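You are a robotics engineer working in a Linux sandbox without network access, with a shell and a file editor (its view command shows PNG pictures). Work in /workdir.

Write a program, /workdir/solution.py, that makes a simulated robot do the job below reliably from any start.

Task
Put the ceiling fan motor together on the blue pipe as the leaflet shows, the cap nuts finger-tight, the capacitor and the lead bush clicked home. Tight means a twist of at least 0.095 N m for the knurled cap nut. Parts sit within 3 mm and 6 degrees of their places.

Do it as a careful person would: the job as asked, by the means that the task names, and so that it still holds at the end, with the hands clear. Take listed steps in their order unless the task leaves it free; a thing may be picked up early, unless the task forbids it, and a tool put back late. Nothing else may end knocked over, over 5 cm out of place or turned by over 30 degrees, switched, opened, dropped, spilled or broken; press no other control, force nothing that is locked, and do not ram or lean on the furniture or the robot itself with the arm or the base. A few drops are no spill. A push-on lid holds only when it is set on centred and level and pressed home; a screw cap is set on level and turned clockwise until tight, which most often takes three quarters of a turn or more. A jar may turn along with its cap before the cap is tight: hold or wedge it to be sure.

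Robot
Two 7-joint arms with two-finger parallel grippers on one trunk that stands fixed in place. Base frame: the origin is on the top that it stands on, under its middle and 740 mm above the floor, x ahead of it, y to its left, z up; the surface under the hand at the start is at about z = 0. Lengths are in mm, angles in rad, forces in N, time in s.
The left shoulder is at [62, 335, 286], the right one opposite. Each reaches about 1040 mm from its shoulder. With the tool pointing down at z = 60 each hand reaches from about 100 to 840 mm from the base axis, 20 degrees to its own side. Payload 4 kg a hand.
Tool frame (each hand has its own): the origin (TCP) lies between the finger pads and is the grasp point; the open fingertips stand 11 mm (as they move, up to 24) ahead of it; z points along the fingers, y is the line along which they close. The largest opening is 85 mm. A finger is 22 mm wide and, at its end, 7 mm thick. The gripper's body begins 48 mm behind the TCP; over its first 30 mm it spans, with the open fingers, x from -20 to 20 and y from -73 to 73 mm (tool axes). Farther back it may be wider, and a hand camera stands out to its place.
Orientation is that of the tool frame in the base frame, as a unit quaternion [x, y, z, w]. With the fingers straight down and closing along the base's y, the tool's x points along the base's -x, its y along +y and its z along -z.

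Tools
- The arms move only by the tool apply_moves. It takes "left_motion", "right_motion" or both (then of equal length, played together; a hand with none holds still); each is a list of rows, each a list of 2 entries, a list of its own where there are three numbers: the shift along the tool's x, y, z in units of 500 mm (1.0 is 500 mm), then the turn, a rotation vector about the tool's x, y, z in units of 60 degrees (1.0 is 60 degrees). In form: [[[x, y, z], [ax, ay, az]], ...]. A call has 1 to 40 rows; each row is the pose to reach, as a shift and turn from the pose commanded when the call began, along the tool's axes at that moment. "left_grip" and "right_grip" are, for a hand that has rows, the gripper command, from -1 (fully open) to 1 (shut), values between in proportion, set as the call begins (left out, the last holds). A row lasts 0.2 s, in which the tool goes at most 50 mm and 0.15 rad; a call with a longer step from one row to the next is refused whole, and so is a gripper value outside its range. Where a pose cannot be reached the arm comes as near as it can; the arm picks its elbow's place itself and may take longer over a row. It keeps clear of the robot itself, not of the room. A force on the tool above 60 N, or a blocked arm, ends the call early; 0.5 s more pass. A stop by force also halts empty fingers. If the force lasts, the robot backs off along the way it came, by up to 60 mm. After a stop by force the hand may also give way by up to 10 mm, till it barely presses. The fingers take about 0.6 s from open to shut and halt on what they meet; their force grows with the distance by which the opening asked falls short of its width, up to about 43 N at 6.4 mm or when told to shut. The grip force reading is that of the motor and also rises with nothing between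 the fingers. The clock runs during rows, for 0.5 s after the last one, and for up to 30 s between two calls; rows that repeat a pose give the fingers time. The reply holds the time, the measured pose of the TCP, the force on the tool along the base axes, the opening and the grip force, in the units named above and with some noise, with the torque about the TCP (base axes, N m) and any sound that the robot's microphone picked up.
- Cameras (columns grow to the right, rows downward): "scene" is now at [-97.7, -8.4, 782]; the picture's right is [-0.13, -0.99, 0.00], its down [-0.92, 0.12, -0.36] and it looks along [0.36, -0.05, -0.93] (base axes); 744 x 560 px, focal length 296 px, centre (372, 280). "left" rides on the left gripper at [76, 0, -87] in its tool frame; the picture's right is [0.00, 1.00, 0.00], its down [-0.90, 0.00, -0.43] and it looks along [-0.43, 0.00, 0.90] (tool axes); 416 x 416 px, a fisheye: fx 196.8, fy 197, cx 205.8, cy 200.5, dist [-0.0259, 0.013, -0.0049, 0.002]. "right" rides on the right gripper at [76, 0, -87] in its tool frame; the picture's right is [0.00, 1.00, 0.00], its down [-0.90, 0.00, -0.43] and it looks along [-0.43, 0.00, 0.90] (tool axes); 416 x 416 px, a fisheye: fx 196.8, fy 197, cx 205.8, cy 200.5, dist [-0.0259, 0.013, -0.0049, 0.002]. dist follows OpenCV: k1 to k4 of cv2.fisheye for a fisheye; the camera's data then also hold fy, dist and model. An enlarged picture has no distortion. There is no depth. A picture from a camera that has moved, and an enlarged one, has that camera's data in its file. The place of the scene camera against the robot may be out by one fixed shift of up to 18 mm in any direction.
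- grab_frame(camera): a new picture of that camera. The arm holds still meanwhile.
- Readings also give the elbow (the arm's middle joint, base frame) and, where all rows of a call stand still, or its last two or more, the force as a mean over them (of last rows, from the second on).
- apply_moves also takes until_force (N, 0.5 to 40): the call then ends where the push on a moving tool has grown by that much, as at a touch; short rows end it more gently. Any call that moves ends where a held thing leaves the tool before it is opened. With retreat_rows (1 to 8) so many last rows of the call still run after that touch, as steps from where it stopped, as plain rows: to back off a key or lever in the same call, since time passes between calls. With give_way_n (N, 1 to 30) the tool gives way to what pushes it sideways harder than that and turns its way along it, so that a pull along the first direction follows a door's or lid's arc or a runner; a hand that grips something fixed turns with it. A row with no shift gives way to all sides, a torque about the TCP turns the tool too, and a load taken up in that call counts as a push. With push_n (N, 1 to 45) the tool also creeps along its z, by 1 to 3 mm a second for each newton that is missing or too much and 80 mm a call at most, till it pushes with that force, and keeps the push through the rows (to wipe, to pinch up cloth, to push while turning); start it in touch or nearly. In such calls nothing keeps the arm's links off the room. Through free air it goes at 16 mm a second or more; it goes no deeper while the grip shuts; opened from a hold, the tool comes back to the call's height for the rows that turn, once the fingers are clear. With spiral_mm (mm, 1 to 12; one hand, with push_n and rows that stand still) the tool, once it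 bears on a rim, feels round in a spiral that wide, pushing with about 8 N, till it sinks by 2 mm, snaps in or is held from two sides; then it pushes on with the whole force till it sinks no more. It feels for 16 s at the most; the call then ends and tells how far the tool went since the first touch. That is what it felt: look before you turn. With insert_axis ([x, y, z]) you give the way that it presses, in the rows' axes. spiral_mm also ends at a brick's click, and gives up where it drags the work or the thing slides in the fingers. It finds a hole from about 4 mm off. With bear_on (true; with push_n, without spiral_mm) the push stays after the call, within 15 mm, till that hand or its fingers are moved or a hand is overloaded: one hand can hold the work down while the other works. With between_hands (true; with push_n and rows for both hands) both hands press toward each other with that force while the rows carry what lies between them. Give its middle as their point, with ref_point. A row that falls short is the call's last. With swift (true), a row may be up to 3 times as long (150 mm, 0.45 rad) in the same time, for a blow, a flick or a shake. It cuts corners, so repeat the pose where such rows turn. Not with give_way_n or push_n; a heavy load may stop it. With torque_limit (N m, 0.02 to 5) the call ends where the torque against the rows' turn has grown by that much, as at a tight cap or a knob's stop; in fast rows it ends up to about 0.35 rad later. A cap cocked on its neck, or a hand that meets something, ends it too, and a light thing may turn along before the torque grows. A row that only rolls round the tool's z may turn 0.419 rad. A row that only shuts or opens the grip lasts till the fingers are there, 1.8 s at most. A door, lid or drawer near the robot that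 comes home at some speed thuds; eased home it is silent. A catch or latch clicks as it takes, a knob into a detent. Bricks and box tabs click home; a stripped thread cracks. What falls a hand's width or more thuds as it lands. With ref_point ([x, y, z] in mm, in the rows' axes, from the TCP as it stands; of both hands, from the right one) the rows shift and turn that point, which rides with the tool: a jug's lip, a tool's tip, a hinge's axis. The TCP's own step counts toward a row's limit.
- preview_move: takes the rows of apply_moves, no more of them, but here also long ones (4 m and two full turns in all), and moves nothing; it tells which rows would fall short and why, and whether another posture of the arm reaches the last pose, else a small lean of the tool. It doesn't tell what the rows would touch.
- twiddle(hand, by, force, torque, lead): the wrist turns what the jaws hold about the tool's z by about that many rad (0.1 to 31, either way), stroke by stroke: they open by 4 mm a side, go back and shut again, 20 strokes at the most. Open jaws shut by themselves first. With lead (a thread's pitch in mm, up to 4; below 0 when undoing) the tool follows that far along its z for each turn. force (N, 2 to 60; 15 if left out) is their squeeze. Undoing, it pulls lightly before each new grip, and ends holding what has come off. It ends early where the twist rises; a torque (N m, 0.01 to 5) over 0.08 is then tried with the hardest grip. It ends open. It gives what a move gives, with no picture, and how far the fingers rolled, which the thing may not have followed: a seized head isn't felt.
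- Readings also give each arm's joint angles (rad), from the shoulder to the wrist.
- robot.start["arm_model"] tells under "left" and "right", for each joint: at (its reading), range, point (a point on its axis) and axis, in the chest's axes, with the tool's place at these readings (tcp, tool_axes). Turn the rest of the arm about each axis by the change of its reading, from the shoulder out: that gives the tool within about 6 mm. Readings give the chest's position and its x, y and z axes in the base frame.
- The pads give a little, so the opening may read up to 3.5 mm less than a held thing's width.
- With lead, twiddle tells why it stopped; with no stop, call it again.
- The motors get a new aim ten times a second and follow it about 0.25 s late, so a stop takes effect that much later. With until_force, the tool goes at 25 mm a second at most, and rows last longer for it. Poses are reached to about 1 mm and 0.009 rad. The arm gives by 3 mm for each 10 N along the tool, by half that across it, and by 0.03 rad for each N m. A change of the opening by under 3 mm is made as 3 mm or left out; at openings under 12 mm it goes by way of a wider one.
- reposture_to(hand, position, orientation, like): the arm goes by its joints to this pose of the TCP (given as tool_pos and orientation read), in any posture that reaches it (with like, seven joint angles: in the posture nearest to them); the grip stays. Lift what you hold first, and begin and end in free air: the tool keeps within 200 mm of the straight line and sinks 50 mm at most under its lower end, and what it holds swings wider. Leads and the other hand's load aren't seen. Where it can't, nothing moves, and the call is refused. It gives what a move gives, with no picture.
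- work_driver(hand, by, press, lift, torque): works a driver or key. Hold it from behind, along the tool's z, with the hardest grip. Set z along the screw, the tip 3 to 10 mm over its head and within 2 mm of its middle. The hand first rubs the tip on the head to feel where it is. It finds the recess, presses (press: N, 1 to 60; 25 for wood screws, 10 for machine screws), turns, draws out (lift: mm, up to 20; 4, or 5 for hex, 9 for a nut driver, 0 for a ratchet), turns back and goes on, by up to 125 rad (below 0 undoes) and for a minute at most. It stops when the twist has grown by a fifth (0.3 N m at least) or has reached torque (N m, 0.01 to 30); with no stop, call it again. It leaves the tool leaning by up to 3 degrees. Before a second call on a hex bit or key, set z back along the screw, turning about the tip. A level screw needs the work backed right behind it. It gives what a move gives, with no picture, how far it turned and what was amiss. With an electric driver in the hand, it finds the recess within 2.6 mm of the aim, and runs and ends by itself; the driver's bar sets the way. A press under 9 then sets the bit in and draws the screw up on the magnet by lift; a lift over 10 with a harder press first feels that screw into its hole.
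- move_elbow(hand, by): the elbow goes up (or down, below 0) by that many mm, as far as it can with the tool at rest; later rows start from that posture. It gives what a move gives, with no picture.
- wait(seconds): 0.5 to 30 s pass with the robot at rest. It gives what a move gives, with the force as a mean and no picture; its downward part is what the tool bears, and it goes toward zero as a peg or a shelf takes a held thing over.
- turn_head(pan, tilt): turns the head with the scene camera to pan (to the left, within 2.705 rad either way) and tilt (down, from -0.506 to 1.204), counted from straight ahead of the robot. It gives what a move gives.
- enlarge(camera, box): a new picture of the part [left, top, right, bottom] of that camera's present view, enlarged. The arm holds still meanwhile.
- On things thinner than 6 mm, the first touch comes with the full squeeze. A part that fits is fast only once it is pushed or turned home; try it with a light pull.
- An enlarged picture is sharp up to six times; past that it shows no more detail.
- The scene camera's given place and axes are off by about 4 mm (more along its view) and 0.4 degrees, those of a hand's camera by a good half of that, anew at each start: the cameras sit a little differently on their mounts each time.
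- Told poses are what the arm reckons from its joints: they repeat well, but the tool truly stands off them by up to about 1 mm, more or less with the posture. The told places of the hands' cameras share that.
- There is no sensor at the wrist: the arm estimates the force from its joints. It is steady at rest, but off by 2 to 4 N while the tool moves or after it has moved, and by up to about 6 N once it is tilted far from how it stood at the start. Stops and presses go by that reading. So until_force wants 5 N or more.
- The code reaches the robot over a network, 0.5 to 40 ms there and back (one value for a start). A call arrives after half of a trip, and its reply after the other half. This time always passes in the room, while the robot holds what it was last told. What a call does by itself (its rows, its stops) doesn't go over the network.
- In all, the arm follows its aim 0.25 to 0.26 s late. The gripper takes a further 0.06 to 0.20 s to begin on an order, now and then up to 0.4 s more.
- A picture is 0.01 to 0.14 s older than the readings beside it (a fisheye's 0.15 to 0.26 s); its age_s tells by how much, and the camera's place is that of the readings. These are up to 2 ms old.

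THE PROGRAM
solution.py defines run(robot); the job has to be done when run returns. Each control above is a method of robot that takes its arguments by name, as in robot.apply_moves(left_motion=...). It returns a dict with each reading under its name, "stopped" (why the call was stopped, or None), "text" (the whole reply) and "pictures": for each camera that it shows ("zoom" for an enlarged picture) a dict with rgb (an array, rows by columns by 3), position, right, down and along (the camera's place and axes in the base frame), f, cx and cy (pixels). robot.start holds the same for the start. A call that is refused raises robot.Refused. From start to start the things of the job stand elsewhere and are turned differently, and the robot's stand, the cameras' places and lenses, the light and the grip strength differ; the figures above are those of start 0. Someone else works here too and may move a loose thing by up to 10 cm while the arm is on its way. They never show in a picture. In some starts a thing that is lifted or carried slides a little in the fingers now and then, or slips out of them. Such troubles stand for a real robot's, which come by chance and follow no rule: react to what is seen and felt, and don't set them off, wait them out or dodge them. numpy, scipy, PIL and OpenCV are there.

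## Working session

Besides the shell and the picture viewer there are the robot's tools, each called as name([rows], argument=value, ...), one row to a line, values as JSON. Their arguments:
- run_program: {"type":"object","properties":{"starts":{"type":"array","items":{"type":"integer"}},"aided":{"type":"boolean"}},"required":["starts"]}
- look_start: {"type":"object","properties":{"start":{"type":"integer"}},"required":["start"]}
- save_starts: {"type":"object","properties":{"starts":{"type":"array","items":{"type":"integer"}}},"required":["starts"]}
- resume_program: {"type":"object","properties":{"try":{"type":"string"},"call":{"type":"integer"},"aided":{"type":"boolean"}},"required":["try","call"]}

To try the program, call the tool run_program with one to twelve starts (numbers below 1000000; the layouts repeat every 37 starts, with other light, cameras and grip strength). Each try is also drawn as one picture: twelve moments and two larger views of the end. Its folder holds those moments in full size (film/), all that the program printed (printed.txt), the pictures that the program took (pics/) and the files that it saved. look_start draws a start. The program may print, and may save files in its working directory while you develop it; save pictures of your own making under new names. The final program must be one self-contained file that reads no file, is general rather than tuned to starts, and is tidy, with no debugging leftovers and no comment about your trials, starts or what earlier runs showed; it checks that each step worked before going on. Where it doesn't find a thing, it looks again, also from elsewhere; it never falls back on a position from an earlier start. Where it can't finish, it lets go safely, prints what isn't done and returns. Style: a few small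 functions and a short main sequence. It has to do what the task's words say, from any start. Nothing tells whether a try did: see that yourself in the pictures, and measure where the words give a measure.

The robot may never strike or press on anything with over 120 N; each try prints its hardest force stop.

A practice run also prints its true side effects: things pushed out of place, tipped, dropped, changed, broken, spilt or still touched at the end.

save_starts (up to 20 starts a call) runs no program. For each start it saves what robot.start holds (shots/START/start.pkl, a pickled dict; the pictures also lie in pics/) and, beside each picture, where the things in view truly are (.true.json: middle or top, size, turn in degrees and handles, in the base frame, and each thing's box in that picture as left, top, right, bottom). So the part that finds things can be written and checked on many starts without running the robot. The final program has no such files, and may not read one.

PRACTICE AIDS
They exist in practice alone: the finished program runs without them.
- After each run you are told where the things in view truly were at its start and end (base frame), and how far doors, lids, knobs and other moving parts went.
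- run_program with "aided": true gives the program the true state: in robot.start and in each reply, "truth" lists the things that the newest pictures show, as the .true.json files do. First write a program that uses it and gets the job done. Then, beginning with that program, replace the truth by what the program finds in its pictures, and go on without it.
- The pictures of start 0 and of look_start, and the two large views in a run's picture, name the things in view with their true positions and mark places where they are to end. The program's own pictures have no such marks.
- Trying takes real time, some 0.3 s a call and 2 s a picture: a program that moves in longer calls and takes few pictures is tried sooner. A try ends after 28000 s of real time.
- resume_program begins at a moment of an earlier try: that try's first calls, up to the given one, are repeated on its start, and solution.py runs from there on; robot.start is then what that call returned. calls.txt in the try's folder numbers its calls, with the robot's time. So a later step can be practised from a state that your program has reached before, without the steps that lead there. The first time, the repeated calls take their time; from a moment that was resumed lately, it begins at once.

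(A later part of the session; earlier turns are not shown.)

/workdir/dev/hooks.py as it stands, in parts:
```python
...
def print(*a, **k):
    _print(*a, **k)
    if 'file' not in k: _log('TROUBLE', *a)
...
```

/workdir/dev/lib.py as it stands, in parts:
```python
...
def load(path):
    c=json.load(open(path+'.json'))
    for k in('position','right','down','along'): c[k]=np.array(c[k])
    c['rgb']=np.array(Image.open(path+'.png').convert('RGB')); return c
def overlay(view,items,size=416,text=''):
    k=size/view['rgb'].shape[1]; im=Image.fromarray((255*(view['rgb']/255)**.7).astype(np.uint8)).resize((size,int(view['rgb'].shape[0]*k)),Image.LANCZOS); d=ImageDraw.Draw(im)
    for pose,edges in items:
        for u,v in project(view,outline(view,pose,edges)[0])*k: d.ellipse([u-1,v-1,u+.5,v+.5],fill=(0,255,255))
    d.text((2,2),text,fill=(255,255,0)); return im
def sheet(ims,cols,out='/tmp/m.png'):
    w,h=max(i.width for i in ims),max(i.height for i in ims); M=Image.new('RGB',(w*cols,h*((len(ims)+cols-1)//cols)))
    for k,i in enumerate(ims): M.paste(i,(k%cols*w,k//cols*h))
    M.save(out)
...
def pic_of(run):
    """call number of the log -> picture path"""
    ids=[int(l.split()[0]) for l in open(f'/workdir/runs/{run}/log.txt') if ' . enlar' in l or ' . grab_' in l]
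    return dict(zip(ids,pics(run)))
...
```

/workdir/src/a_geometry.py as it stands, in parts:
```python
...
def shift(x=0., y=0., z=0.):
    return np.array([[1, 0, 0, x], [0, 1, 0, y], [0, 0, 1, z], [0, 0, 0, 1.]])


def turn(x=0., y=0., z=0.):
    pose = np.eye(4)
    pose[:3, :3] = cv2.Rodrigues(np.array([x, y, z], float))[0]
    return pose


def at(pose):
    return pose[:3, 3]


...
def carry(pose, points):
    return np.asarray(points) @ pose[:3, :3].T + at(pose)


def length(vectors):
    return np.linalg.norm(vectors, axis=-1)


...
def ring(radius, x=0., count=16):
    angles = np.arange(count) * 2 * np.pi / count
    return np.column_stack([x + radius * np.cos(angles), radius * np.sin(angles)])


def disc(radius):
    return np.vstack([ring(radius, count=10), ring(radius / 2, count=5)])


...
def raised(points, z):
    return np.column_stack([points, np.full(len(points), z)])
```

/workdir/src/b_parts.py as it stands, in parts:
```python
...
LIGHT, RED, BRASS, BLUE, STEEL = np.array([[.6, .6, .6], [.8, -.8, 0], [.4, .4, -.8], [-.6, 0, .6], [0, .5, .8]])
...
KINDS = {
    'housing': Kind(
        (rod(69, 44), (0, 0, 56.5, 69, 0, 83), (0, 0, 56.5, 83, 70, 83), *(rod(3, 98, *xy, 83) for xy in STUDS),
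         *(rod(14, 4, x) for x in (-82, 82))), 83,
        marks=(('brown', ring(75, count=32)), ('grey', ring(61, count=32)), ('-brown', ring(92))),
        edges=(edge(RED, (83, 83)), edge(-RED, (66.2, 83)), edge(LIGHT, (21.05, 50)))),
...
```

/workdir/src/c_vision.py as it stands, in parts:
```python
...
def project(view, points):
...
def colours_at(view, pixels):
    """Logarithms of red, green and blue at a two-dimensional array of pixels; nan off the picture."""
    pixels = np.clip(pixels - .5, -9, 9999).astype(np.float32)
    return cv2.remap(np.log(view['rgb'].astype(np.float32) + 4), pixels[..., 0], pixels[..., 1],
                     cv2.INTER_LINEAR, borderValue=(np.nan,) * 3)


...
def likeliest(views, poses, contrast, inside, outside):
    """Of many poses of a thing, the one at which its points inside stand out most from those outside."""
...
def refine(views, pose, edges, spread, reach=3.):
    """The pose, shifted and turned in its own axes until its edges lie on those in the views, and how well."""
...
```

```bash
cd /workdir; sed -n 174,330p runs/016_start4/log.txt | grep -v ' update ' | grep -v 'enlar' | cut -c1-200
```

```text
 142    296     . repos r  [ 329.4 -329.7  340.1] F [-2.1 -0.4  1.2] gap 0.0  
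 143    300     . repos r  [195.9  82.7 300.5] F [-2.1 -1.  -0.2] gap 0.0  
 144    301     . apply r {'right_grip': -1.0} [196.1  82.5 300.6] F [-2.1 -0.9 -0.2] gap 85.1  
 147    307     . repos r  [178.5  84.5 214.9] F [-2.5 -0.7  0.9] gap 85.1  
 148    307   fit study q 0.90 x -2.96 -0.39 0.29 -0.004 0.029 0.000 [196.8 84.3 1.2 | tilt 0.3 yaw -0.0] TRUTH d fan stator [196.0, 85.0, 59.0] foot 0.0 tilt 0 yaw -108.0
 148    307 sight right stator [196.8 84.3 1.2 | tilt 0.3 yaw -0.0] tool [196.6 84.8 111.4 | tilt 0.3 yaw 15.0]
 149    309     . repos r  [196.8  85.4 300.3] F [-1.8 -0.7  1.7] gap 85.1  
 150    309     . previ  
 151    310     . apply r {'right_grip': 0.44} [196.6  85.2 300.2] F [-1.7 -0.8  1.7] gap 24.3  
 152    312     . apply r  [197.   84.9 171.1] F [-1.7 -2.2  0.2] gap 24.3  
 153    312   fit pick q 0.88 x 0.28 0.25 -0.28 0.002 0.000 0.000 [197.0 84.6 0.9 | tilt 0.2 yaw -0.0] TRUTH d fan stator [196.0, 85.0, 59.0] foot 0.0 tilt 0 yaw -108.0
 154    313     . apply r  [196.5  84.6 141.3] F [-1.4 -1.8  0.5] gap 24.3  
 155    315     . apply r {'until_force': 8} [196.7  85.3 111.6] F [-3.1 -0.8  1. ] gap 24.3  
 156    316     . apply r {'right_grip': 1.0} [196.7  85.3 111.5] F [-2.9 -1.1  0.9] gap 11.5  
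 157    317     . apply r  [197.   84.8 171. ] F [-1.9  0.3 -8.5] gap 11.5  
 158    319     . apply r  [196.6  84.8 301. ] F [-1.3 -0.6 -9.5] gap 11.5  
 158    319 put right stator 
 159    320     . repos r  [316.1  26.4 300.2] F [ -2.2  -0.2 -11.4] gap 11.5  
 160    322     . apply r  [316.3  26.1 233.7] F [ -1.5  -1.1 -10.3] gap 11.5  
 161    322   fit measure q 0.89 x 0.53 -0.10 0.12 -0.005 -0.006 0.000 [316.7 25.9 123.0 | tilt 0.3 yaw -0.5] TRUTH d fan stator [316.0, 26.0, 180.0] foot 121.0 tilt 0 yaw -109.0
 162    322   fit aimed_seat q 1.00 x 0.81 0.37 0.01 0.000 0.000 -0.000 [385.3 43.7 44.0 | tilt 0.0 yaw -90.2] TRUTH aled bearing [385.0, 45.0, 49.0] foot 44.0 tilt 0 yaw -100.0
 163    323     . apply r  [385.5  43.6 233.1] F [-3.  -0.5 -9.1] gap 11.5  
 164    324     . apply r  [385.   44.6 212.8] F [ -1.6  -0.7 -10.3] gap 11.5  
 165    330     . apply r {'until_force': 7.0} [385.   44.  158.1] F [-3.1 -0.9 -7.1] gap 11.5 stopped in row 30 (right hand): the force on the tool changed by as much as was asked; the commanded pose
 166    348     . apply r {'spiral_mm': 4} [385.   44.5 158.9] F [-1.1 -4.  -1.6] gap 11.5  
 167    349     . apply r {'until_force': 7.0} [384.7  44.6 159. ] F [-1.8 -4.2 -6.1] gap 11.5 stopped in row 3 (right hand): the force on the tool changed by as much as was asked; the commanded pose 
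 168    366     . apply r {'spiral_mm': 4} [384.4  45.  159.4] F [-0.4 -2.3 -1. ] gap 11.5  
 169    367     . apply r {'until_force': 7.0} [384.8  45.1 159.5] F [-2.3 -0.7 -6.3] gap 11.5 stopped in row 4 (right hand): the force on the tool changed by as much as was asked; the commanded pose 
 170    368     . apply r  [385.5  44.9 299.9] F [-2.1 -0.4 -9.2] gap 11.5  
 170    368 TROUBLE stator: it came to rest 4 mm too high
 171    370     . wait  
 171    370 put right stator 
 172    373     . repos r  [348.8 -16.9 300.9] F [-2.2 -0.7 -9.1] gap 11.5  
 173    374     . apply r  [349.3 -17.4 233.5] F [ -2.4  -0.4 -10.1] gap 11.5  
 174    374   fit measure q 0.24 x -0.12 0.07 -0.14 0.001 0.042 -0.000 [351.0 -13.8 123.2 | tilt 2.5 yaw 45.1] TRUTH d fan stator [349.0, -17.0, 174.0] foot 115.0 tilt 0 yaw -63.0
 174    374   fit measure q 0.38 x -3.49 -0.19 2.99 0.001 0.095 0.000 [351.5 -12.4 120.4 | tilt 5.6 yaw 45.1] TRUTH d fan stator [349.0, -17.0, 174.0] foot 115.0 tilt 0 yaw -63.0
 175    374   fit aimed_seat q 1.00 x 0.75 -0.64 0.01 0.000 0.000 -0.000 [384.3 43.8 44.0 | tilt 0.0 yaw -90.2] TRUTH aled bearing [384.0, 44.0, 49.0] foot 44.0 tilt 0 yaw -98.0
 176    376     . apply r  [387.6  48.9 235.3] F [ -0.9  -1.1 -10. ] gap 11.5  
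 177    377     . apply r  [386.7  48.1 215.7] F [ -2.4   1.  -10. ] gap 11.5  
 178    383     . apply r {'until_force': 7.0} [387.2  48.4 164.4] F [-1.  -1.8 -6.6] gap 11.5 stopped in row 29 (right hand): the force on the tool changed by as much as was asked; the commanded pose
 179    400     . apply r {'spiral_mm': 4} [388.4  49.  165.1] F [-2.8 -1.6 -2.7] gap 11.5  
 180    401     . apply r {'until_force': 7.0} [388.2  48.5 165.3] F [-2.1 -2.3 -6.6] gap 11.5 stopped in row 3 (right hand): the force on the tool changed by as much as was asked; the commanded pose 
 181    418     . apply r {'spiral_mm': 4} [389.3  50.5 165.9] F [-1.1 -2.4 -0.6] gap 11.5  
 182    420     . apply r {'until_force': 7.0} [389.   50.  165.9] F [-1.5 -1.9 -8.3] gap 11.5 stopped in row 4 (right hand): the force on the tool changed by as much as was asked; the commanded pose 
 183    421     . apply r  [389.1  49.  303. ] F [-1.8  0.5 -8.3] gap 11.5  
 183    421 TROUBLE stator: it came to rest 8 mm too high
 184    423     . wait  
 184    423 put right stator 
 185    426     . repos r  [402.  -18.8 303. ] F [-2.  -0.5 -9.7] gap 11.5  
 186    427     . apply r  [401.  -19.4 236.5] F [ -1.   -0.8 -10. ] gap 11.5  
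 187    427   fit measure q 0.06 x 0.34 0.02 0.03 -0.001 0.008 0.000 [402.1 -24.2 123.3 | tilt 0.2 yaw 90.2] TRUTH d fan stator [401.0, -22.0, 174.0] foot 115.0 tilt 0 yaw -18.0
 187    427   fit measure q 0.40 x 2.24 -0.05 4.61 0.001 0.075 0.000 [400.0 -17.0 118.8 | tilt 4.1 yaw 90.2] TRUTH d fan stator [401.0, -22.0, 174.0] foot 115.0 tilt 0 yaw -18.0
 188    427   fit aimed_seat q 1.00 x -1.34 1.32 0.01 0.000 0.000 -0.000 [386.3 45.8 44.0 | tilt 0.0 yaw -90.2] TRUTH aled bearing [387.0, 46.0, 49.0] foot 44.0 tilt 0 yaw -99.0
 189    428     . apply r  [385.7  52.8 240.2] F [-1.4 -0.4 -9.8] gap 11.5  
 190    429     . apply r  [385.2  50.9 220. ] F [ -0.6  -0.7 -10.8] gap 11.5  
 191    436     . apply r {'until_force': 7.0} [385.5  50.7 167.5] F [-0.9 -1.4 -7.4] gap 11.5 stopped in row 29 (right hand): the force on the tool changed by as much as was asked; the commanded pose
 192    453     . apply r {'spiral_mm': 4} [386.   49.5 168.2] F [-3.3  1.6 -4.7] gap 11.5  
 193    454     . apply r {'until_force': 7.0} [386.4  49.4 168.2] F [-2.3  1.8 -8.1] gap 11.5 stopped in row 4 (right hand): the force on the tool changed by as much as was asked; the commanded pose 
 194    471     . apply r {'spiral_mm': 4} [385.6  50.8 168.9] F [-2.  -2.1  0.8] gap 12.0  
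 195    472     . apply r {'until_force': 7.0} [385.9  50.5 169. ] F [-1.6 -0.7 -6.3] gap 11.5 stopped in row 4 (right hand): the force on the tool changed by as much as was asked; the commanded pose 
 196    474     . apply r  [386.3  49.7 307. ] F [-2.6  0.2 -9. ] gap 11.5  
 196    474 TROUBLE stator: it came to rest 6 mm too high
 197    476     . wait  
 197    476 set_down right
 197    476 TROUBLE stator: there is no place to set it down
 198    477     . wait  
 198    477 set_down right
 198    477 TROUBLE stator: there is no place to set it down
 199    479     . wait  
 199    479 set_down right
 199    479 TROUBLE stator: there is no place to set it down
 200    480     . wait  
 200    480 set_down right
 200    480 TROUBLE stator: there is no place to set it down
 201    482     . wait  
 201    482 set_down right
 201    482 TROUBLE stator: there is no place to set it down
 202    483     . wait  
 202    483 set_down right
 202    483 TROUBLE stator: there is no place to set it down
 203    485     . wait  
 203    485 set_down right
 203    485 TROUBLE stator: there is no place to set it down
 204    486     . wait  
 204    486 set_down right
 204    486 TROUBLE stator: there is no place to set it down
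 205    488     . wait  
 205    488 set_down right
 205    488 TROUBLE stator: there is no place to set it down
 206    489     . wait  
 206    489 TROUBLE Stopped, since the stator could not be fitted. Not fitted: stator, spacer, blue bearing, cover, washer, washer, washer, washer, nut, nut, nut, nut, clip, capacitor, bush
 206    489 set_down right
 206    489 TROUBLE right hand: there is no place to set it down
 206    489 END
```

```bash
cd /workdir; grep -v '    \. ' runs/016_start4/log.txt | grep -v ' update ' | awk '$1>230' | cut -c1-170 | head -120; cat runs/016_start4/printed.txt | head -30
```

```text
stator: it is not there as expected
stator: it slipped out
stator: it slipped out
stator: it came to rest 4 mm too high
stator: it came to rest 8 mm too high
stator: it came to rest 6 mm too high
stator: there is no place to set it down
stator: there is no place to set it down
stator: there is no place to set it down
stator: there is no place to set it down
stator: there is no place to set it down
stator: there is no place to set it down
stator: there is no place to set it down
stator: there is no place to set it down
stator: there is no place to set it down
Stopped, since the stator could not be fitted. Not fitted: stator, spacer, blue bearing, cover, washer, washer, washer, washer, nut, nut, nut, nut, clip, capacitor, bush
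right hand: there is no place to set it down
```

```bash
cd /workdir; for s in 0 9 16; do echo == $s; grep -n -B3 -i -E 'blocked|above 60|REFUSED|force on the tool (rose|exceed)' runs/016_start$s/log.txt | grep -v ' update ' | cut -c1-260 | head -36; done
```

```text
== 0
678- 478    885 survey
679- 479    888     . repos l  [-17.3 442.3 304.3] F [-0.9 -0.3 -0.4] gap 85.2  
680: 480    890     . repos l  [ 32.  489.7 309.8] F [-0.3 -1.3 -1.4] gap 85.2 stopped (left hand): the arm was blocked; the commanded pose is now the measured one 
681: 480    890 TROUBLE nut: stopped (left hand): the arm was blocked; the commanded pose is now the measured one
682- 480    890 survey
683: 481    891     . repos l  [ 31.9 489.3 321.2] F [-1.1 -1.8 -0.4] gap 85.2 stopped (left hand): the arm was blocked; the commanded pose is now the measured one 
684: 481    891 TROUBLE nut: stopped (left hand): the arm was blocked; the commanded pose is now the measured one
685- 481    891 survey
686: 482    892     . repos l  [ 32.  489.6 330.6] F [-0.8  0.1 -2.6] gap 85.2 stopped (left hand): the arm was blocked; the commanded pose is now the measured one 
687: 482    892 TROUBLE nut: stopped (left hand): the arm was blocked; the commanded pose is now the measured one
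--
1571- 983   2329 search
1572- 984   2335     . repos l  [329.9 329.7 340.1] F [-1.5 -1.6 -2.6] gap 85.2  
1573: 985   2339     . repos l  [100.  484.8 266.2] F [-1.  -2.4 -1.1] gap 85.2 stopped (left hand): the arm was blocked; the commanded pose is now the measured one 
1574: 985   2339 TROUBLE nut: stopped (left hand): the arm was blocked; the commanded pose is now the measured one
--
1734-1077   2606 survey
1735-1078   2609     . repos l  [-15.8 441.8 305. ] F [-1.4 -1.2 -1.2] gap 85.2  
1736:1079   2611     . repos l  [ 39.6 489.2 310.6] F [-0.3 -1.2 -2.5] gap 85.2 stopped (left hand): the arm was blocked; the commanded pose is now the measured one 
1737:1079   2611 TROUBLE nut: stopped (left hand): the arm was blocked; the commanded pose is now the measured one
1738-1079   2611 survey
1739:1080   2612     . repos l  [ 39.7 489.3 324.5] F [-1.2 -0.2 -1.6] gap 85.2 stopped (left hand): the arm was blocked; the commanded pose is now the measured one 
1740:1080   2612 TROUBLE nut: stopped (left hand): the arm was blocked; the commanded pose is now the measured one
1741-1080   2612 survey
1742:1081   2614     . repos l  [ 39.7 489.9 340.1] F [-0.2 -2.6 -1.8] gap 85.2 stopped (left hand): the arm was blocked (hand on something outside); the commanded pose is now the measured one 
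1743:1081   2614 TROUBLE nut: stopped (left hand): the arm was blocked (hand on something outside); the commanded pose is now the measured one
== 9
257- 174    401 search
258- 175    403     . repos l  [ 191.  -308.7  304.6] F [ 0.2  1.8 -0.2] gap 85.1  
259- 176    408     . repos l  [329.9 119.8 340.1] F [-0.8  1.   1.1] gap 85.1  
260: 176    408    REFUSED reposture_to it found no way there; nothing moved
261: 176    408 TROUBLE spacer: reposture_to was refused: it found no way there; nothing moved
--
377- 242    581 search
378- 243    583     . repos l  [ 192.3 -308.6  304.6] F [-0.5  1.   0.3] gap 85.1  
379- 244    589     . repos l  [330.3 120.4 340.2] F [0.2 0.3 0.9] gap 85.1  
380: 244    589    REFUSED reposture_to it found no way there; nothing moved
381: 244    589 TROUBLE spacer: reposture_to was refused: it found no way there; nothing moved
--
502- 313    768 search
503- 314    770     . repos l  [ 191.8 -308.4  304.3] F [ 1.8  1.9 -1.9] gap 85.1  
504- 315    775     . repos l  [330.4 120.3 340.1] F [1.  0.1 0.9] gap 85.1  
505: 315    775    REFUSED reposture_to it found no way there; nothing moved
506: 315    775 TROUBLE spacer: reposture_to was refused: it found no way there; nothing moved
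--
617- 378    954 search
618- 379    956     . repos l  [ 191.7 -309.2  304.9] F [-0.5  1.2  1. ] gap 85.1  
619- 380    961     . repos l  [330.4 120.3 339.8] F [-0.8  1.8 -1.1] gap 85.1  
620: 380    961    REFUSED reposture_to it found no way there; nothing moved
621: 380    961 TROUBLE spacer: reposture_to was refused: it found no way there; nothing moved
--
728- 441   1124 search
729- 442   1127     . repos l  [ 13.3 450.5 305. ] F [0.  2.3 0.7] gap 85.1  
730- 443   1134     . repos l  [329.8 120.3 339.9] F [-0.6 -0.4  0.6] gap 85.1  
731: 443   1134    REFUSED reposture_to it found no way there; nothing moved
732: 443   1134 TROUBLE spacer: reposture_to was refused: it found no way there; nothing moved
--
848- 509   1310 search
849- 510   1312     . repos l  [ 192.1 -308.8  305.3] F [0.6 1.1 0.7] gap 85.1  
850- 511   1318     . repos l  [330.2 119.9 340.4] F [-0.3  1.6 -0.3] gap 85.1  
851: 511   1318    REFUSED reposture_to it found no way there; nothing moved
852: 511   1318 TROUBLE spacer: reposture_to was refused: it found no way there; nothing moved
--
== 16
1234- 847   1667 search
1235- 848   1671     . repos l  [ -38.5 -280.1  305.3] F [ 0.7  2.8 -0.2] gap 85.0  
1236: 848   1671    REFUSED reposture_to it found no way there; nothing moved
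1237: 848   1671 TROUBLE washer: reposture_to was refused: it found no way there; nothing moved
```

```bash
cd /workdir; cat /tmp/b.py; echo; cat /tmp/cov.py; time OMP_NUM_THREADS=1 python3 dev/fake.py 0 1 3 4 5 6 7 9 12 13 16 17 2>&1 | grep '^=='
```

```text
exec(open('/workdir/dev/fake.py').read().split("if __name__")[0])
from multiprocessing import Pool
def one(s):
    d=pickle.load(open(f'/workdir/runs/015_start{s}/data.pkl','rb'))
    plan=RealPlan(d['tiles']+[d['cam']],(-200,-750),(1000,800)); b=Bench(plan); b.start_over(plan); world=truth_things(d['truth'])
    pts=np.dstack([plan.xy,np.full(plan.xy.shape[:2],10)]); im=np.full(pts.shape,np.nan,np.float32)
    for v in d['tiles']+[d['cam']]: im=np.where(np.isnan(im),colours_at(v,project(v,pts)),im)
    im=Image.fromarray(np.clip(np.exp(np.nan_to_num(im))*1.3,0,255).astype(np.uint8)[::-1,::-1]); D=ImageDraw.Draw(im)
    P=lambda xy:(800-xy[1],1000-xy[0])
    for xy in b.unseen: u,v=P(xy); D.ellipse([u-2,v-2,u+2,v+2],fill=(255,0,255))
    for xy in b.free_spots(20): u,v=P(xy); D.ellipse([u-1,v-1,u+1,v+1],fill=(255,255,255))
    for t in b.loose: u,v=P(plan.slide(at(t.pose)[:2],t.kind.level,10)); r=t.kind.radius+3; D.ellipse([u-r,v-r,u+r,v+r],outline=(0,255,255)); D.text((u+r,v),t.name+' %d'%(100*t.score),fill=(255,255,0))
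    im.save(f'/tmp/plan{s}.png')
    return f'{s} unseen {len(b.unseen)} false: '+', '.join('%s(%d,%d;%d)'%(t.name,*at(t.pose)[:2],100*t.score) for t in b.loose if not any(w.name==t.name and apart(w.pose,t.pose)<35 for w in world))+' low: '+', '.join('%s %d'%(t.name,100*t.score) for t in b.loose if t.score<.7)+' missing: '+', '.join('%s(%d,%d)'%(w.name,*at(w.pose)[:2]) for w in world if w.name!='housing' and not any(w.name==t.name and apart(w.pose,t.pose)<35 for t in b.loose))
for l in Pool(2).imap(one,[int(a) for a in sys.argv[1:]]): print(l,flush=True)

exec(open('/workdir/dev/lib.py').read())
run,first=sys.argv[1],int(sys.argv[2])
P=pic_of(run)
G=np.stack(np.meshgrid(np.arange(-110,850,2),np.arange(-700,700,2),indexing='ij'),-1)
cover=np.zeros(G.shape[:2])
for i in sorted(P):
    if i<first: continue
    v=load(P[i])
    px=project(v,np.dstack([G,np.full(G.shape[:2],0)])); c=colours_at(v,px); h=c[...,::2]-c[...,1:2]
    cover+=np.nan_to_num(length(h-(-.2,-.24))<.1)
a=Image.fromarray((np.sqrt(np.minimum(cover,40)/40)*255).astype(np.uint8)[::-1,::-1]).convert('RGB')
ids=[i for i in sorted(P) if P[i].endswith('scene')]; V=[load(P[i]) for i in range(ids[-1],ids[-1]+7)]
b=ortho(V[1:]+V[:1],(-110,-700),(850,700),k=.75)
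sheet([b,a],2)
== 0 prepare 17s jumps 18 unseen 397  missing: nut
== 1 prepare 17s jumps 18 unseen 315 rest(FALSE 404,-80) missing: 
== 3 prepare 17s jumps 18 unseen 350 rest(FALSE 414,-207) missing: 
== 4 prepare 17s jumps 18 unseen 335 rest(FALSE 425,-154) missing: bush
== 5 prepare 19s jumps 18 unseen 400 rest(FALSE 359,-86) missing: 
== 6 prepare 19s jumps 18 unseen 327 rest(FALSE 369,-239) missing: spacer
== 7 prepare 17s jumps 18 unseen 329 rest(FALSE 417,-109) missing: 
== 9 prepare 16s jumps 18 unseen 330 rest(FALSE 412,-89) missing: black bearing
== 12 prepare 17s jumps 18 unseen 340 rest(FALSE 418,-114) missing: 
== 13 prepare 16s jumps 18 unseen 329 rest(FALSE 308,-106) missing: washer, nut
== 16 prepare 14s jumps 18 unseen 247 rest(FALSE 338,-86) missing: 
== 17 prepare 17s jumps 18 unseen 342 rest(FALSE 358,-53) missing: nut, nut, nut
real	3m1.682s
user	5m42.746s
sys	0m9.994s
```

```bash
cd /workdir; OMP_NUM_THREADS=1 python3 /tmp/b.py 0 13 16 12 2>&1 | cut -c1-300; python3 - <<'E'
from PIL import Image
ims=[Image.open(f'/tmp/plan{s}.png').resize((930,720)) for s in (0,13,16,12)]
M=Image.new('RGB',(1860,1440))
for k,i in enumerate(ims): M.paste(i,(k%2*930,k//2*720))
M.save('/tmp/m.png')
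E
```

```text
0 unseen 397 false:  low: leaning stator 67 missing: nut(148,417)
13 unseen 327 false: rest(308,-106;99) low:  missing: washer(172,407), nut(112,390)
16 unseen 247 false: rest(338,-86;99) low:  missing: 
12 unseen 339 false: rest(418,-114;99) low: lying capacitor 54 missing: 
```

View /tmp/m.png

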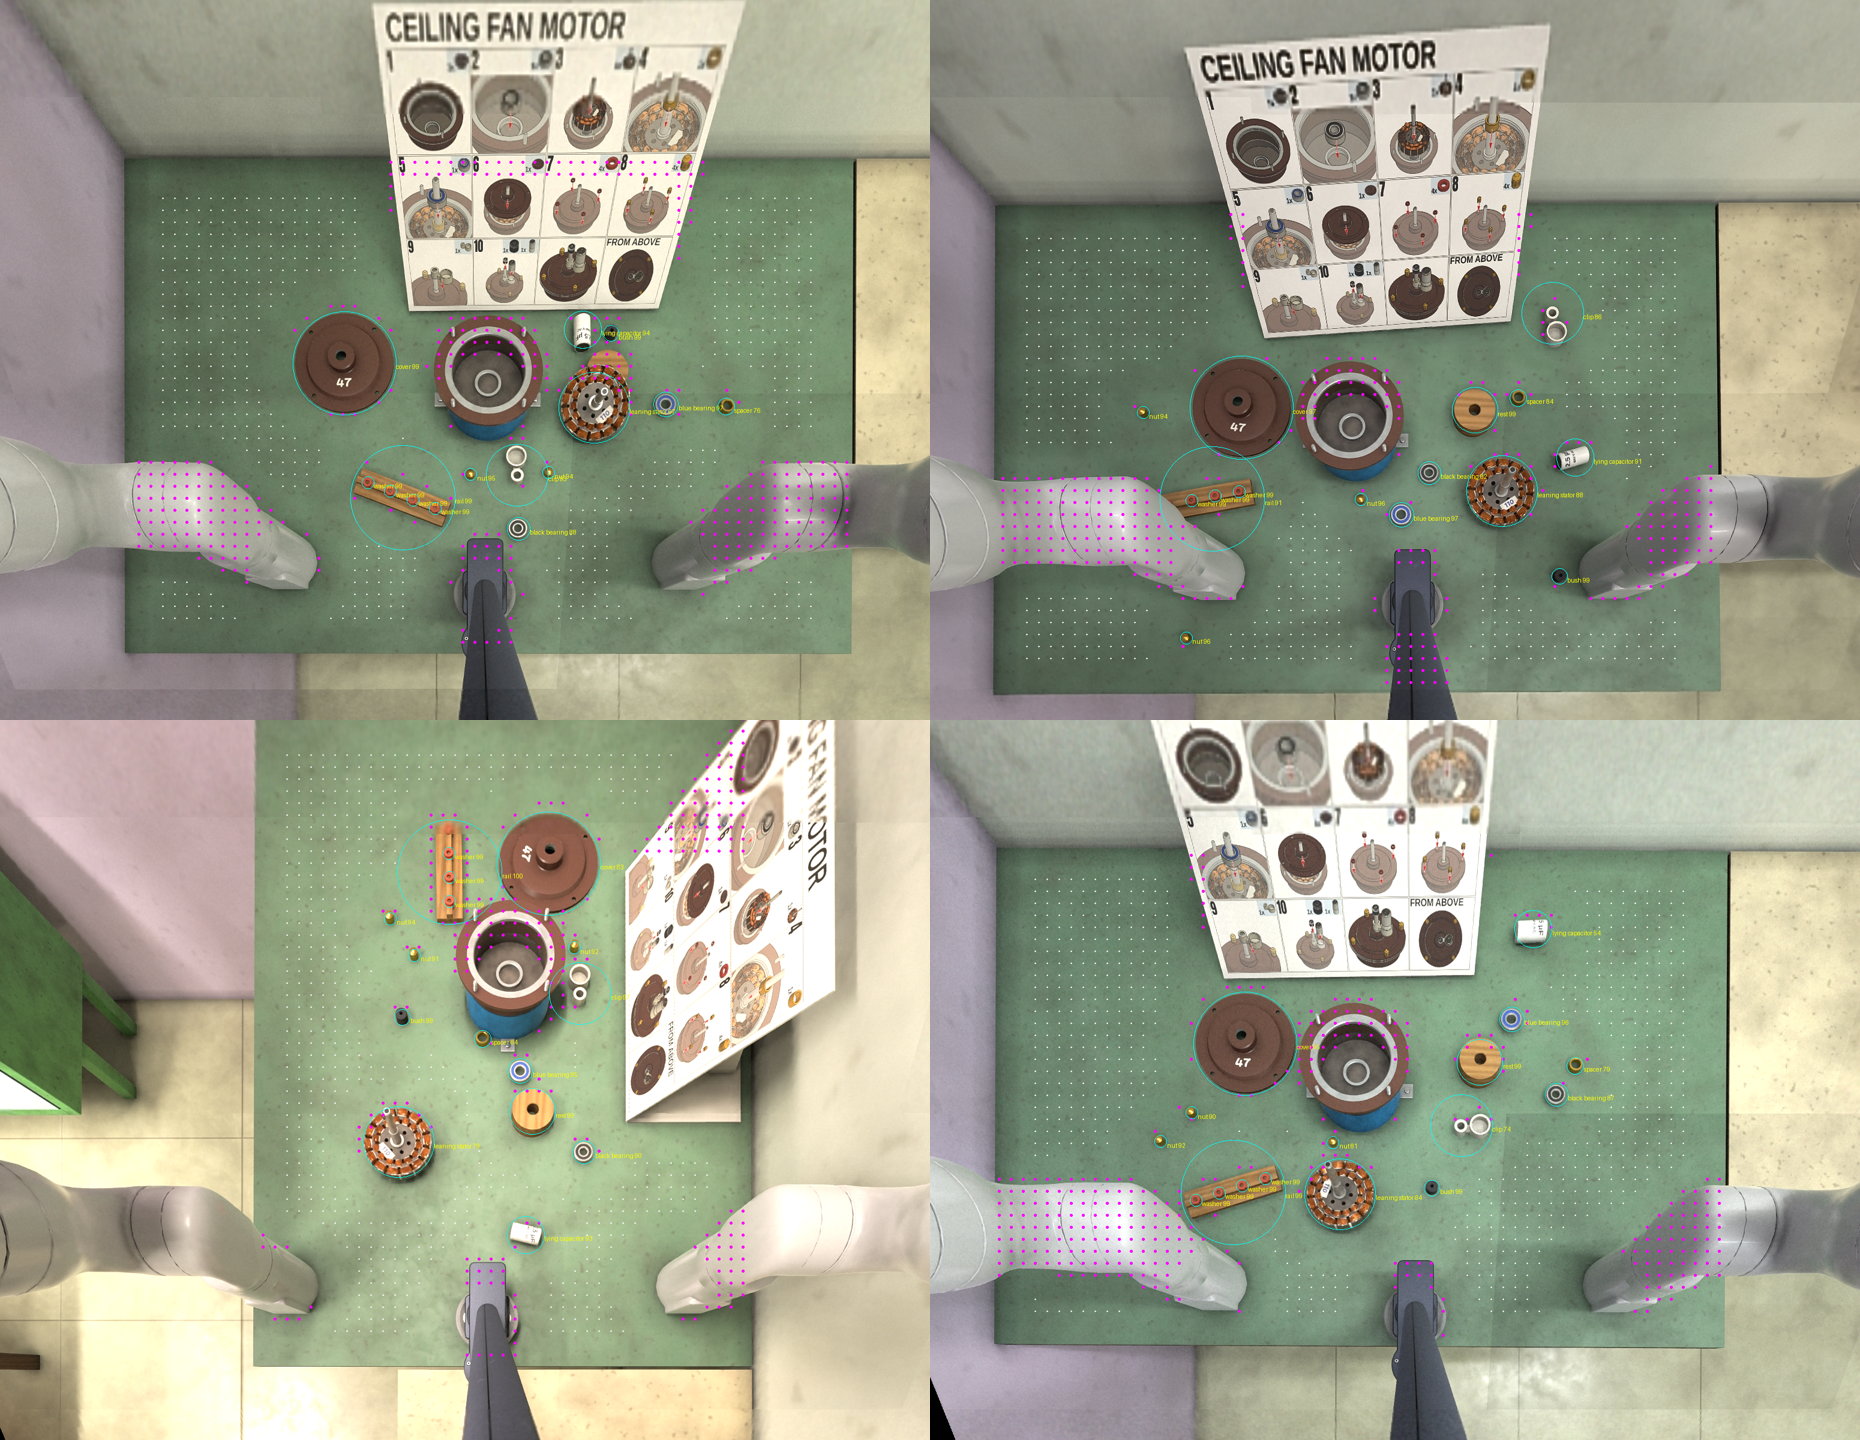

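```bash
cd /workdir; grep -h 'fit study' runs/016_start*/log.txt | grep -v 'cover' | cut -c1-200; cat > /tmp/st.py <<'E'
exec(open('/workdir/dev/lib.py').read())
cases=[]
for run in '016_start0','016_start4','016_start9','016_start16':
    P=pic_of(run)
    for f in pickle.load(open(f'runs/{run}/fits.pkl','rb')):
        if f['who']=='study' and f['step']=='stator':
            views=[dict(v,rgb=load(P[v['id']])['rgb']) for v,p,e in f['after']]
            line=[l for l in open(f'runs/{run}/log.txt') if ' update ' in l and int(l.split()[0])<views[0]['id']][-1]
            xy=[float(a) for a in line.split('stator ')[1].split()[0].split(',')]
            cases.append((run,views,xy,f['after'][0][1],f['q']))
pickle.dump(cases,open('/tmp/stator.pkl','wb'))
ims=[overlay(v,[(p,KINDS['stator'].edges)],330,'%s %d q%.2f'%(r,v['id'],q)) for r,vs,xy,p,q in cases for v in vs]
sheet(ims,6); print(len(ims),[c[2] for c in cases])
E
python3 /tmp/st.py
```

```text
  81    175   fit study q 0.83 x -4.47 1.26 0.07 0.013 0.035 0.000 [320.3 -180.9 6.8 | tilt 19.1 yaw 0.8] TRUTH d fan stator [302.0, -177.0, 62.0] foot -19.0 tilt 19 yaw -136.0
  81    175   fit study q 0.46 x -0.53 -0.12 -0.42 -0.003 -0.005 0.000 [276.1 141.7 8.8 | tilt 20.7 yaw -0.6] TRUTH d fan stator [288.0, 145.0, 59.0] foot 0.0 tilt 0 yaw 132.0
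  93    189   fit study q 0.88 x -2.93 2.00 0.04 0.015 0.025 0.000 [289.1 144.4 0.9 | tilt 0.3 yaw 0.0] TRUTH d fan stator [288.0, 145.0, 59.0] foot 0.0 tilt 0 yaw 132.0
  81    188   fit study q 0.53 x -2.39 0.22 -1.20 0.006 0.020 0.000 [197.9 96.7 9.4 | tilt 17.9 yaw -0.8] TRUTH d fan stator [194.0, 88.0, 59.0] foot 0.0 tilt 0 yaw -112.0
  93    202   fit study q 0.89 x -1.10 2.69 1.77 0.027 0.014 0.000 [193.6 87.6 -0.3 | tilt 0.2 yaw -0.0] TRUTH d fan stator [194.0, 88.0, 59.0] foot 0.0 tilt 0 yaw -112.0
 120    254   fit study q 0.88 x 0.19 -0.08 0.90 -0.004 -0.001 0.000 [197.7 84.1 1.4 | tilt 0.3 yaw 0.0] TRUTH d fan stator [197.0, 85.0, 59.0] foot 0.0 tilt 0 yaw -112.0
 148    307   fit study q 0.90 x -2.96 -0.39 0.29 -0.004 0.029 0.000 [196.8 84.3 1.2 | tilt 0.3 yaw -0.0] TRUTH d fan stator [196.0, 85.0, 59.0] foot 0.0 tilt 0 yaw -108.0
  96    214   fit study q 0.35 x -2.80 0.31 -0.34 0.016 0.033 0.000 [452.8 -92.9 13.9 | tilt 32.8 yaw -5.3] TRUTH stator rest [423.0, -92.0, 13.0] foot 0.0 tilt 0 yaw -82.0
 111    247   fit study q 0.61 x -0.36 -0.75 -1.15 -0.006 0.003 0.000 [457.3 -81.1 12.5 | tilt 25.9 yaw -1.4] TRUTH d fan stator [484.0, -75.0, 64.0] foot -20.0 tilt 23 yaw -20.0
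18 [[312.0, -179.0], [195.0, 86.0], [194.0, 86.0], [198.0, 86.0], [196.0, 85.0], [468.0, -84.0], [468.0, -84.0], [288.0, 144.0], [291.0, 145.0]]
```

View /tmp/m.png

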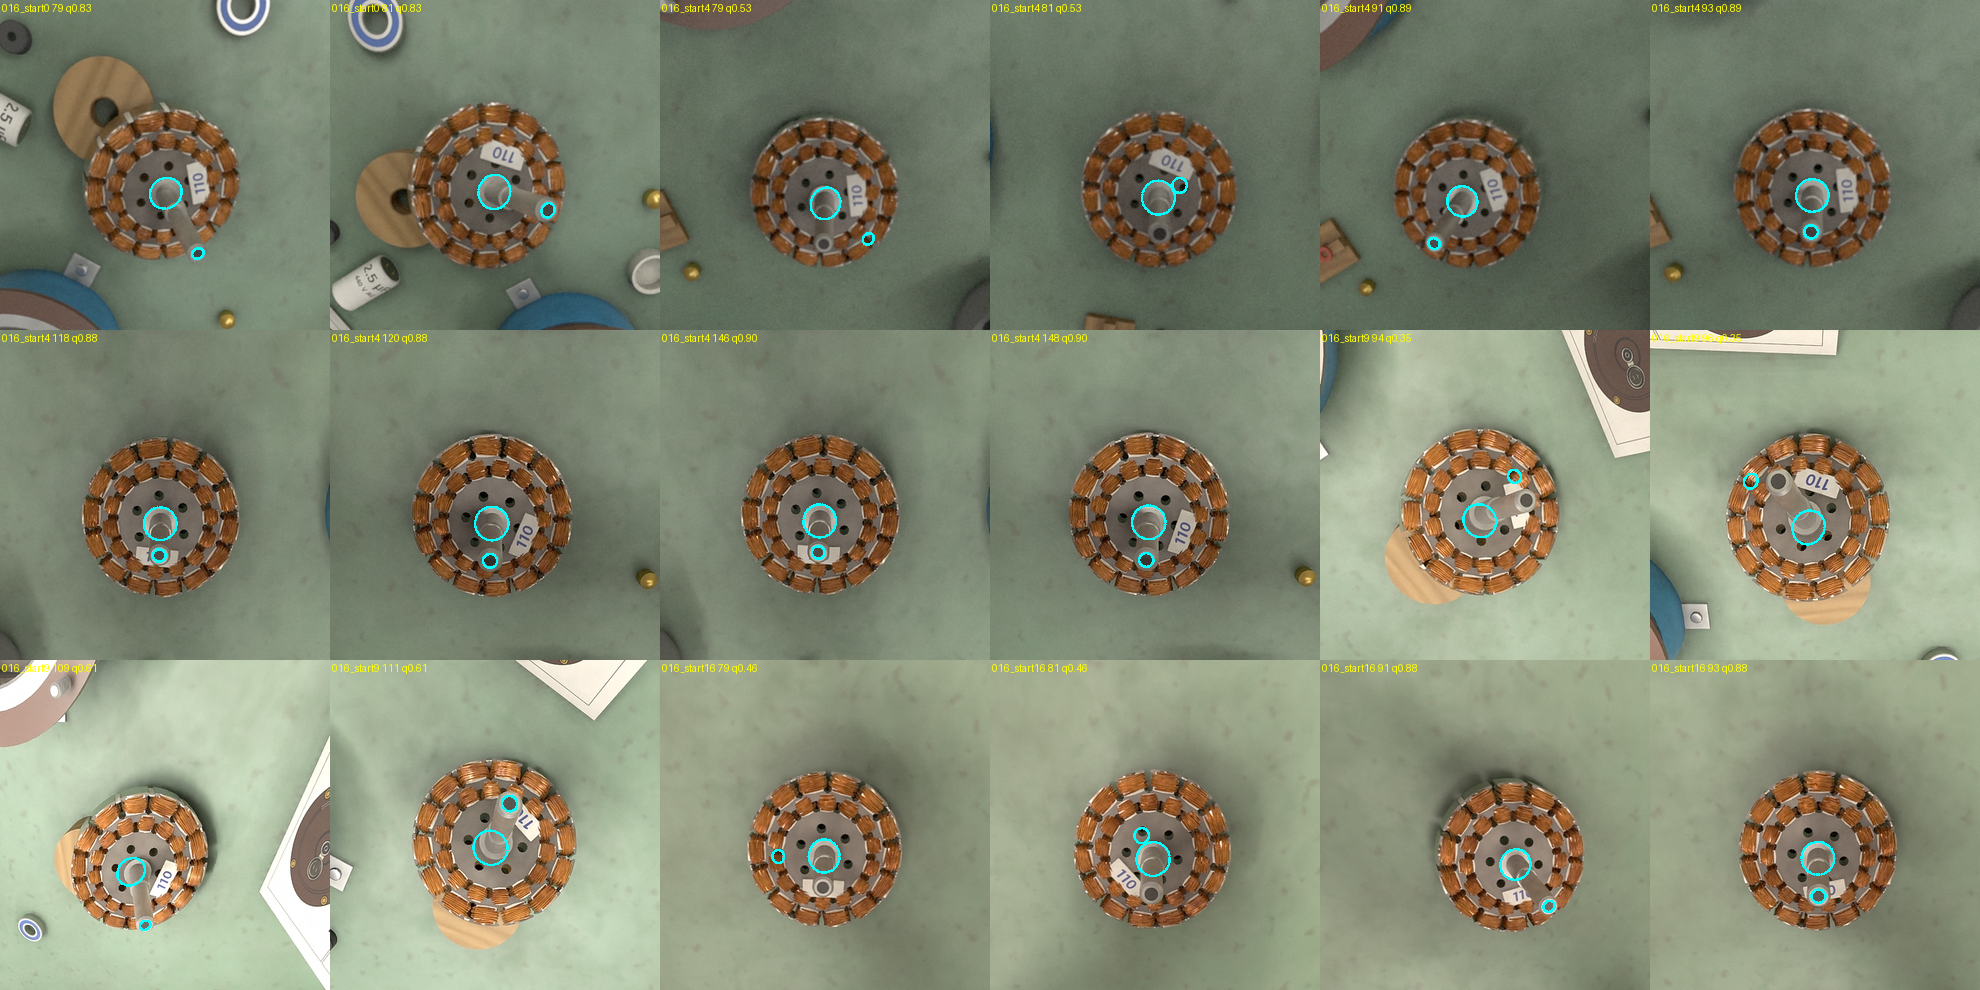

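```bash
cd /workdir; cat > /tmp/st2.py <<'E'
exec(open('/workdir/dev/lib.py').read())
cases=pickle.load(open('/tmp/stator.pkl','rb'))
def scores(views, poses, contrast, inside, outside, eps):
    poses = np.array(poses)
    def shades(view, points):
        return colours_at(view, project(view, points @ poses[:, :3, :3].transpose(0, 2, 1) + poses[:, None, :3, 3])) @ contrast
    def clearness(a,b): return (a.mean(1)-b.mean(1))/(a.std(1)+b.std(1)+eps)
    return poses,np.nan_to_num(np.min([clearness(shades(v, inside), shades(v, outside)) for v in views], 0), nan=-9)
for run,views,xy,p,q in cases:
    pose=shift(*xy)
    places = [shift(*x) @ pose for x in product(range(-24, 25, 2), range(-24, 25, 2), range(-6, 28, 3))]
    windings, others = (raised(np.vstack([ring(r, count=24) for r in radii]), 36) for radii in ((31, 43, 49), (21, 62)))
    P,S=scores(views, places, RED, windings, others,.1); middle=P[np.argmax(S)]@shift(z=36)
    old=likeliest(views, places, RED, windings, others) @ shift(z=36)
    tilts = [middle @ turn(x, y) for x, y in product(np.arange(-.54, .55, .01), repeat=2)]
    poses = [tilt @ shift(z=z - 36) for tilt in tilts for z in (-5, -2.5, 0, 2.5, 5)]
    out=[]
    for eps,ro in (.1,(4.6,)),(.1,(4.2,5.2)),(.3,(4.6,)):
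        P,S=scores(views, poses, -LIGHT, raised(disc(2.5), 118), raised(np.vstack([ring(r) for r in ro]), 118),eps)
        b=P[np.argmax(S)]; far=length((P@[0,0,118,1])[:,:3]-carry(b,(0,0,118)))>8
        f,q2=refine(views, b, KINDS['stator'].edges, (2, 2, 2, .03, .03, 0), 4)
        out.append('S %.2f/%.2f q %.2f tilt %.0f z %.0f'%(S.max(),S[far].max(),q2,np.degrees(np.arccos(f[2,2])),f[2,3]))
    print(run,views[0]['id'],at(middle)-at(old),' | '.join(out),flush=True)
E
time python3 /tmp/st2.py
```

```text
Traceback (most recent call last):
  File "/tmp/st2.py", line 19, in <module>
    P,S=scores(views, poses, -LIGHT, raised(disc(2.5), 118), raised(np.vstack([ring(r) for r in ro]), 118),eps)
        ~~~~~~^^^^^^^^^^^^^^^^^^^^^^^^^^^^^^^^^^^^^^^^^^^^^^^^^^^^^^^^^^^^^^^^^^^^^^^^^^^^^^^^^^^^^^^^^^^^^^^^^
  File "/tmp/st2.py", line 8, in scores
    return poses,np.nan_to_num(np.min([clearness(shades(v, inside), shades(v, outside)) for v in views], 0), nan=-9)
                                                 ~~~~~~^^^^^^^^^^^
  File "/tmp/st2.py", line 6, in shades
    return colours_at(view, project(view, points @ poses[:, :3, :3].transpose(0, 2, 1) + poses[:, None, :3, 3])) @ contrast
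           ~~~~~~~~~~^^^^^^^^^^^^^^^^^^^^^^^^^^^^^^^^^^^^^^^^^^^^^^^^^^^^^^^^^^^^^^^^^^^^^^^^^^^^^^^^^^^^^^^^^^^
  File "/workdir/src/c_vision.py", line 28, in colours_at
    return cv2.remap(np.log(view['rgb'].astype(np.float32) + 4), pixels[..., 0], pixels[..., 1],
           ~~~~~~~~~^^^^^^^^^^^^^^^^^^^^^^^^^^^^^^^^^^^^^^^^^^^^^^^^^^^^^^^^^^^^^^^^^^^^^^^^^^^^
cv2.error: OpenCV(4.12.0) /io/opencv/modules/imgproc/src/imgwarp.cpp:1713: error: (-215:Assertion failed) dst.cols < SHRT_MAX && dst.rows < SHRT_MAX && src.cols < SHRT_MAX && src.rows < SHRT_MAX in function 'remap'


real	0m1.041s
user	0m1.022s
sys	0m0.179s
```

```bash
cd /workdir; sed -i 's/.55, .01)/.55, .015)/' /tmp/st2.py; time python3 /tmp/st2.py
```

```text
016_start0 79 [0. 0. 0.] S 2.40/0.84 q 0.83 tilt 19 z 7 | S 2.05/0.84 q 0.83 tilt 19 z 7 | S 1.79/0.76 q 0.83 tilt 19 z 7
016_start4 79 [ 0.  0. -3.] S 4.76/0.84 q 0.88 tilt 0 z 0 | S 2.59/0.81 q 0.88 tilt 0 z 0 | S 2.96/0.72 q 0.88 tilt 0 z 0
016_start4 91 [0. 0. 0.] S 1.80/0.84 q 0.89 tilt 0 z -0 | S 1.59/0.78 q 0.89 tilt 0 z -0 | S 1.41/0.72 q 0.89 tilt 0 z -0
016_start4 118 [ -2.  -2. -12.] S 2.50/0.81 q 0.88 tilt 0 z 2 | S 2.42/0.84 q 0.89 tilt 0 z 1 | S 1.94/0.72 q 0.88 tilt 0 z 2
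016_start4 146 [0. 0. 0.] S 2.96/0.74 q 0.90 tilt 0 z 1 | S 2.18/0.76 q 0.90 tilt 0 z 1 | S 2.23/0.67 q 0.90 tilt 0 z 1
016_start9 94 [0. 0. 0.] S 4.40/0.76 q 0.45 tilt 28 z 12 | S 2.55/0.70 q 0.45 tilt 28 z 12 | S 2.93/0.66 q 0.45 tilt 28 z 12
016_start9 109 [2. 2. 3.] S 4.02/0.79 q 0.87 tilt 23 z 10 | S 3.42/0.75 q 0.60 tilt 25 z 12 | S 2.75/0.72 q 0.87 tilt 23 z 10
016_start16 79 [0. 0. 0.] S 1.94/0.85 q 0.88 tilt 0 z -1 | S 1.57/0.81 q 0.88 tilt 0 z -1 | S 1.53/0.75 q 0.88 tilt 0 z -1
016_start16 91 [ 0.  0. -3.] S 3.79/0.77 q 0.88 tilt 0 z 1 | S 1.81/0.75 q 0.88 tilt 0 z 1 | S 2.60/0.67 q 0.88 tilt 0 z 1
real	0m7.386s
user	0m7.022s
sys	0m0.563s
```

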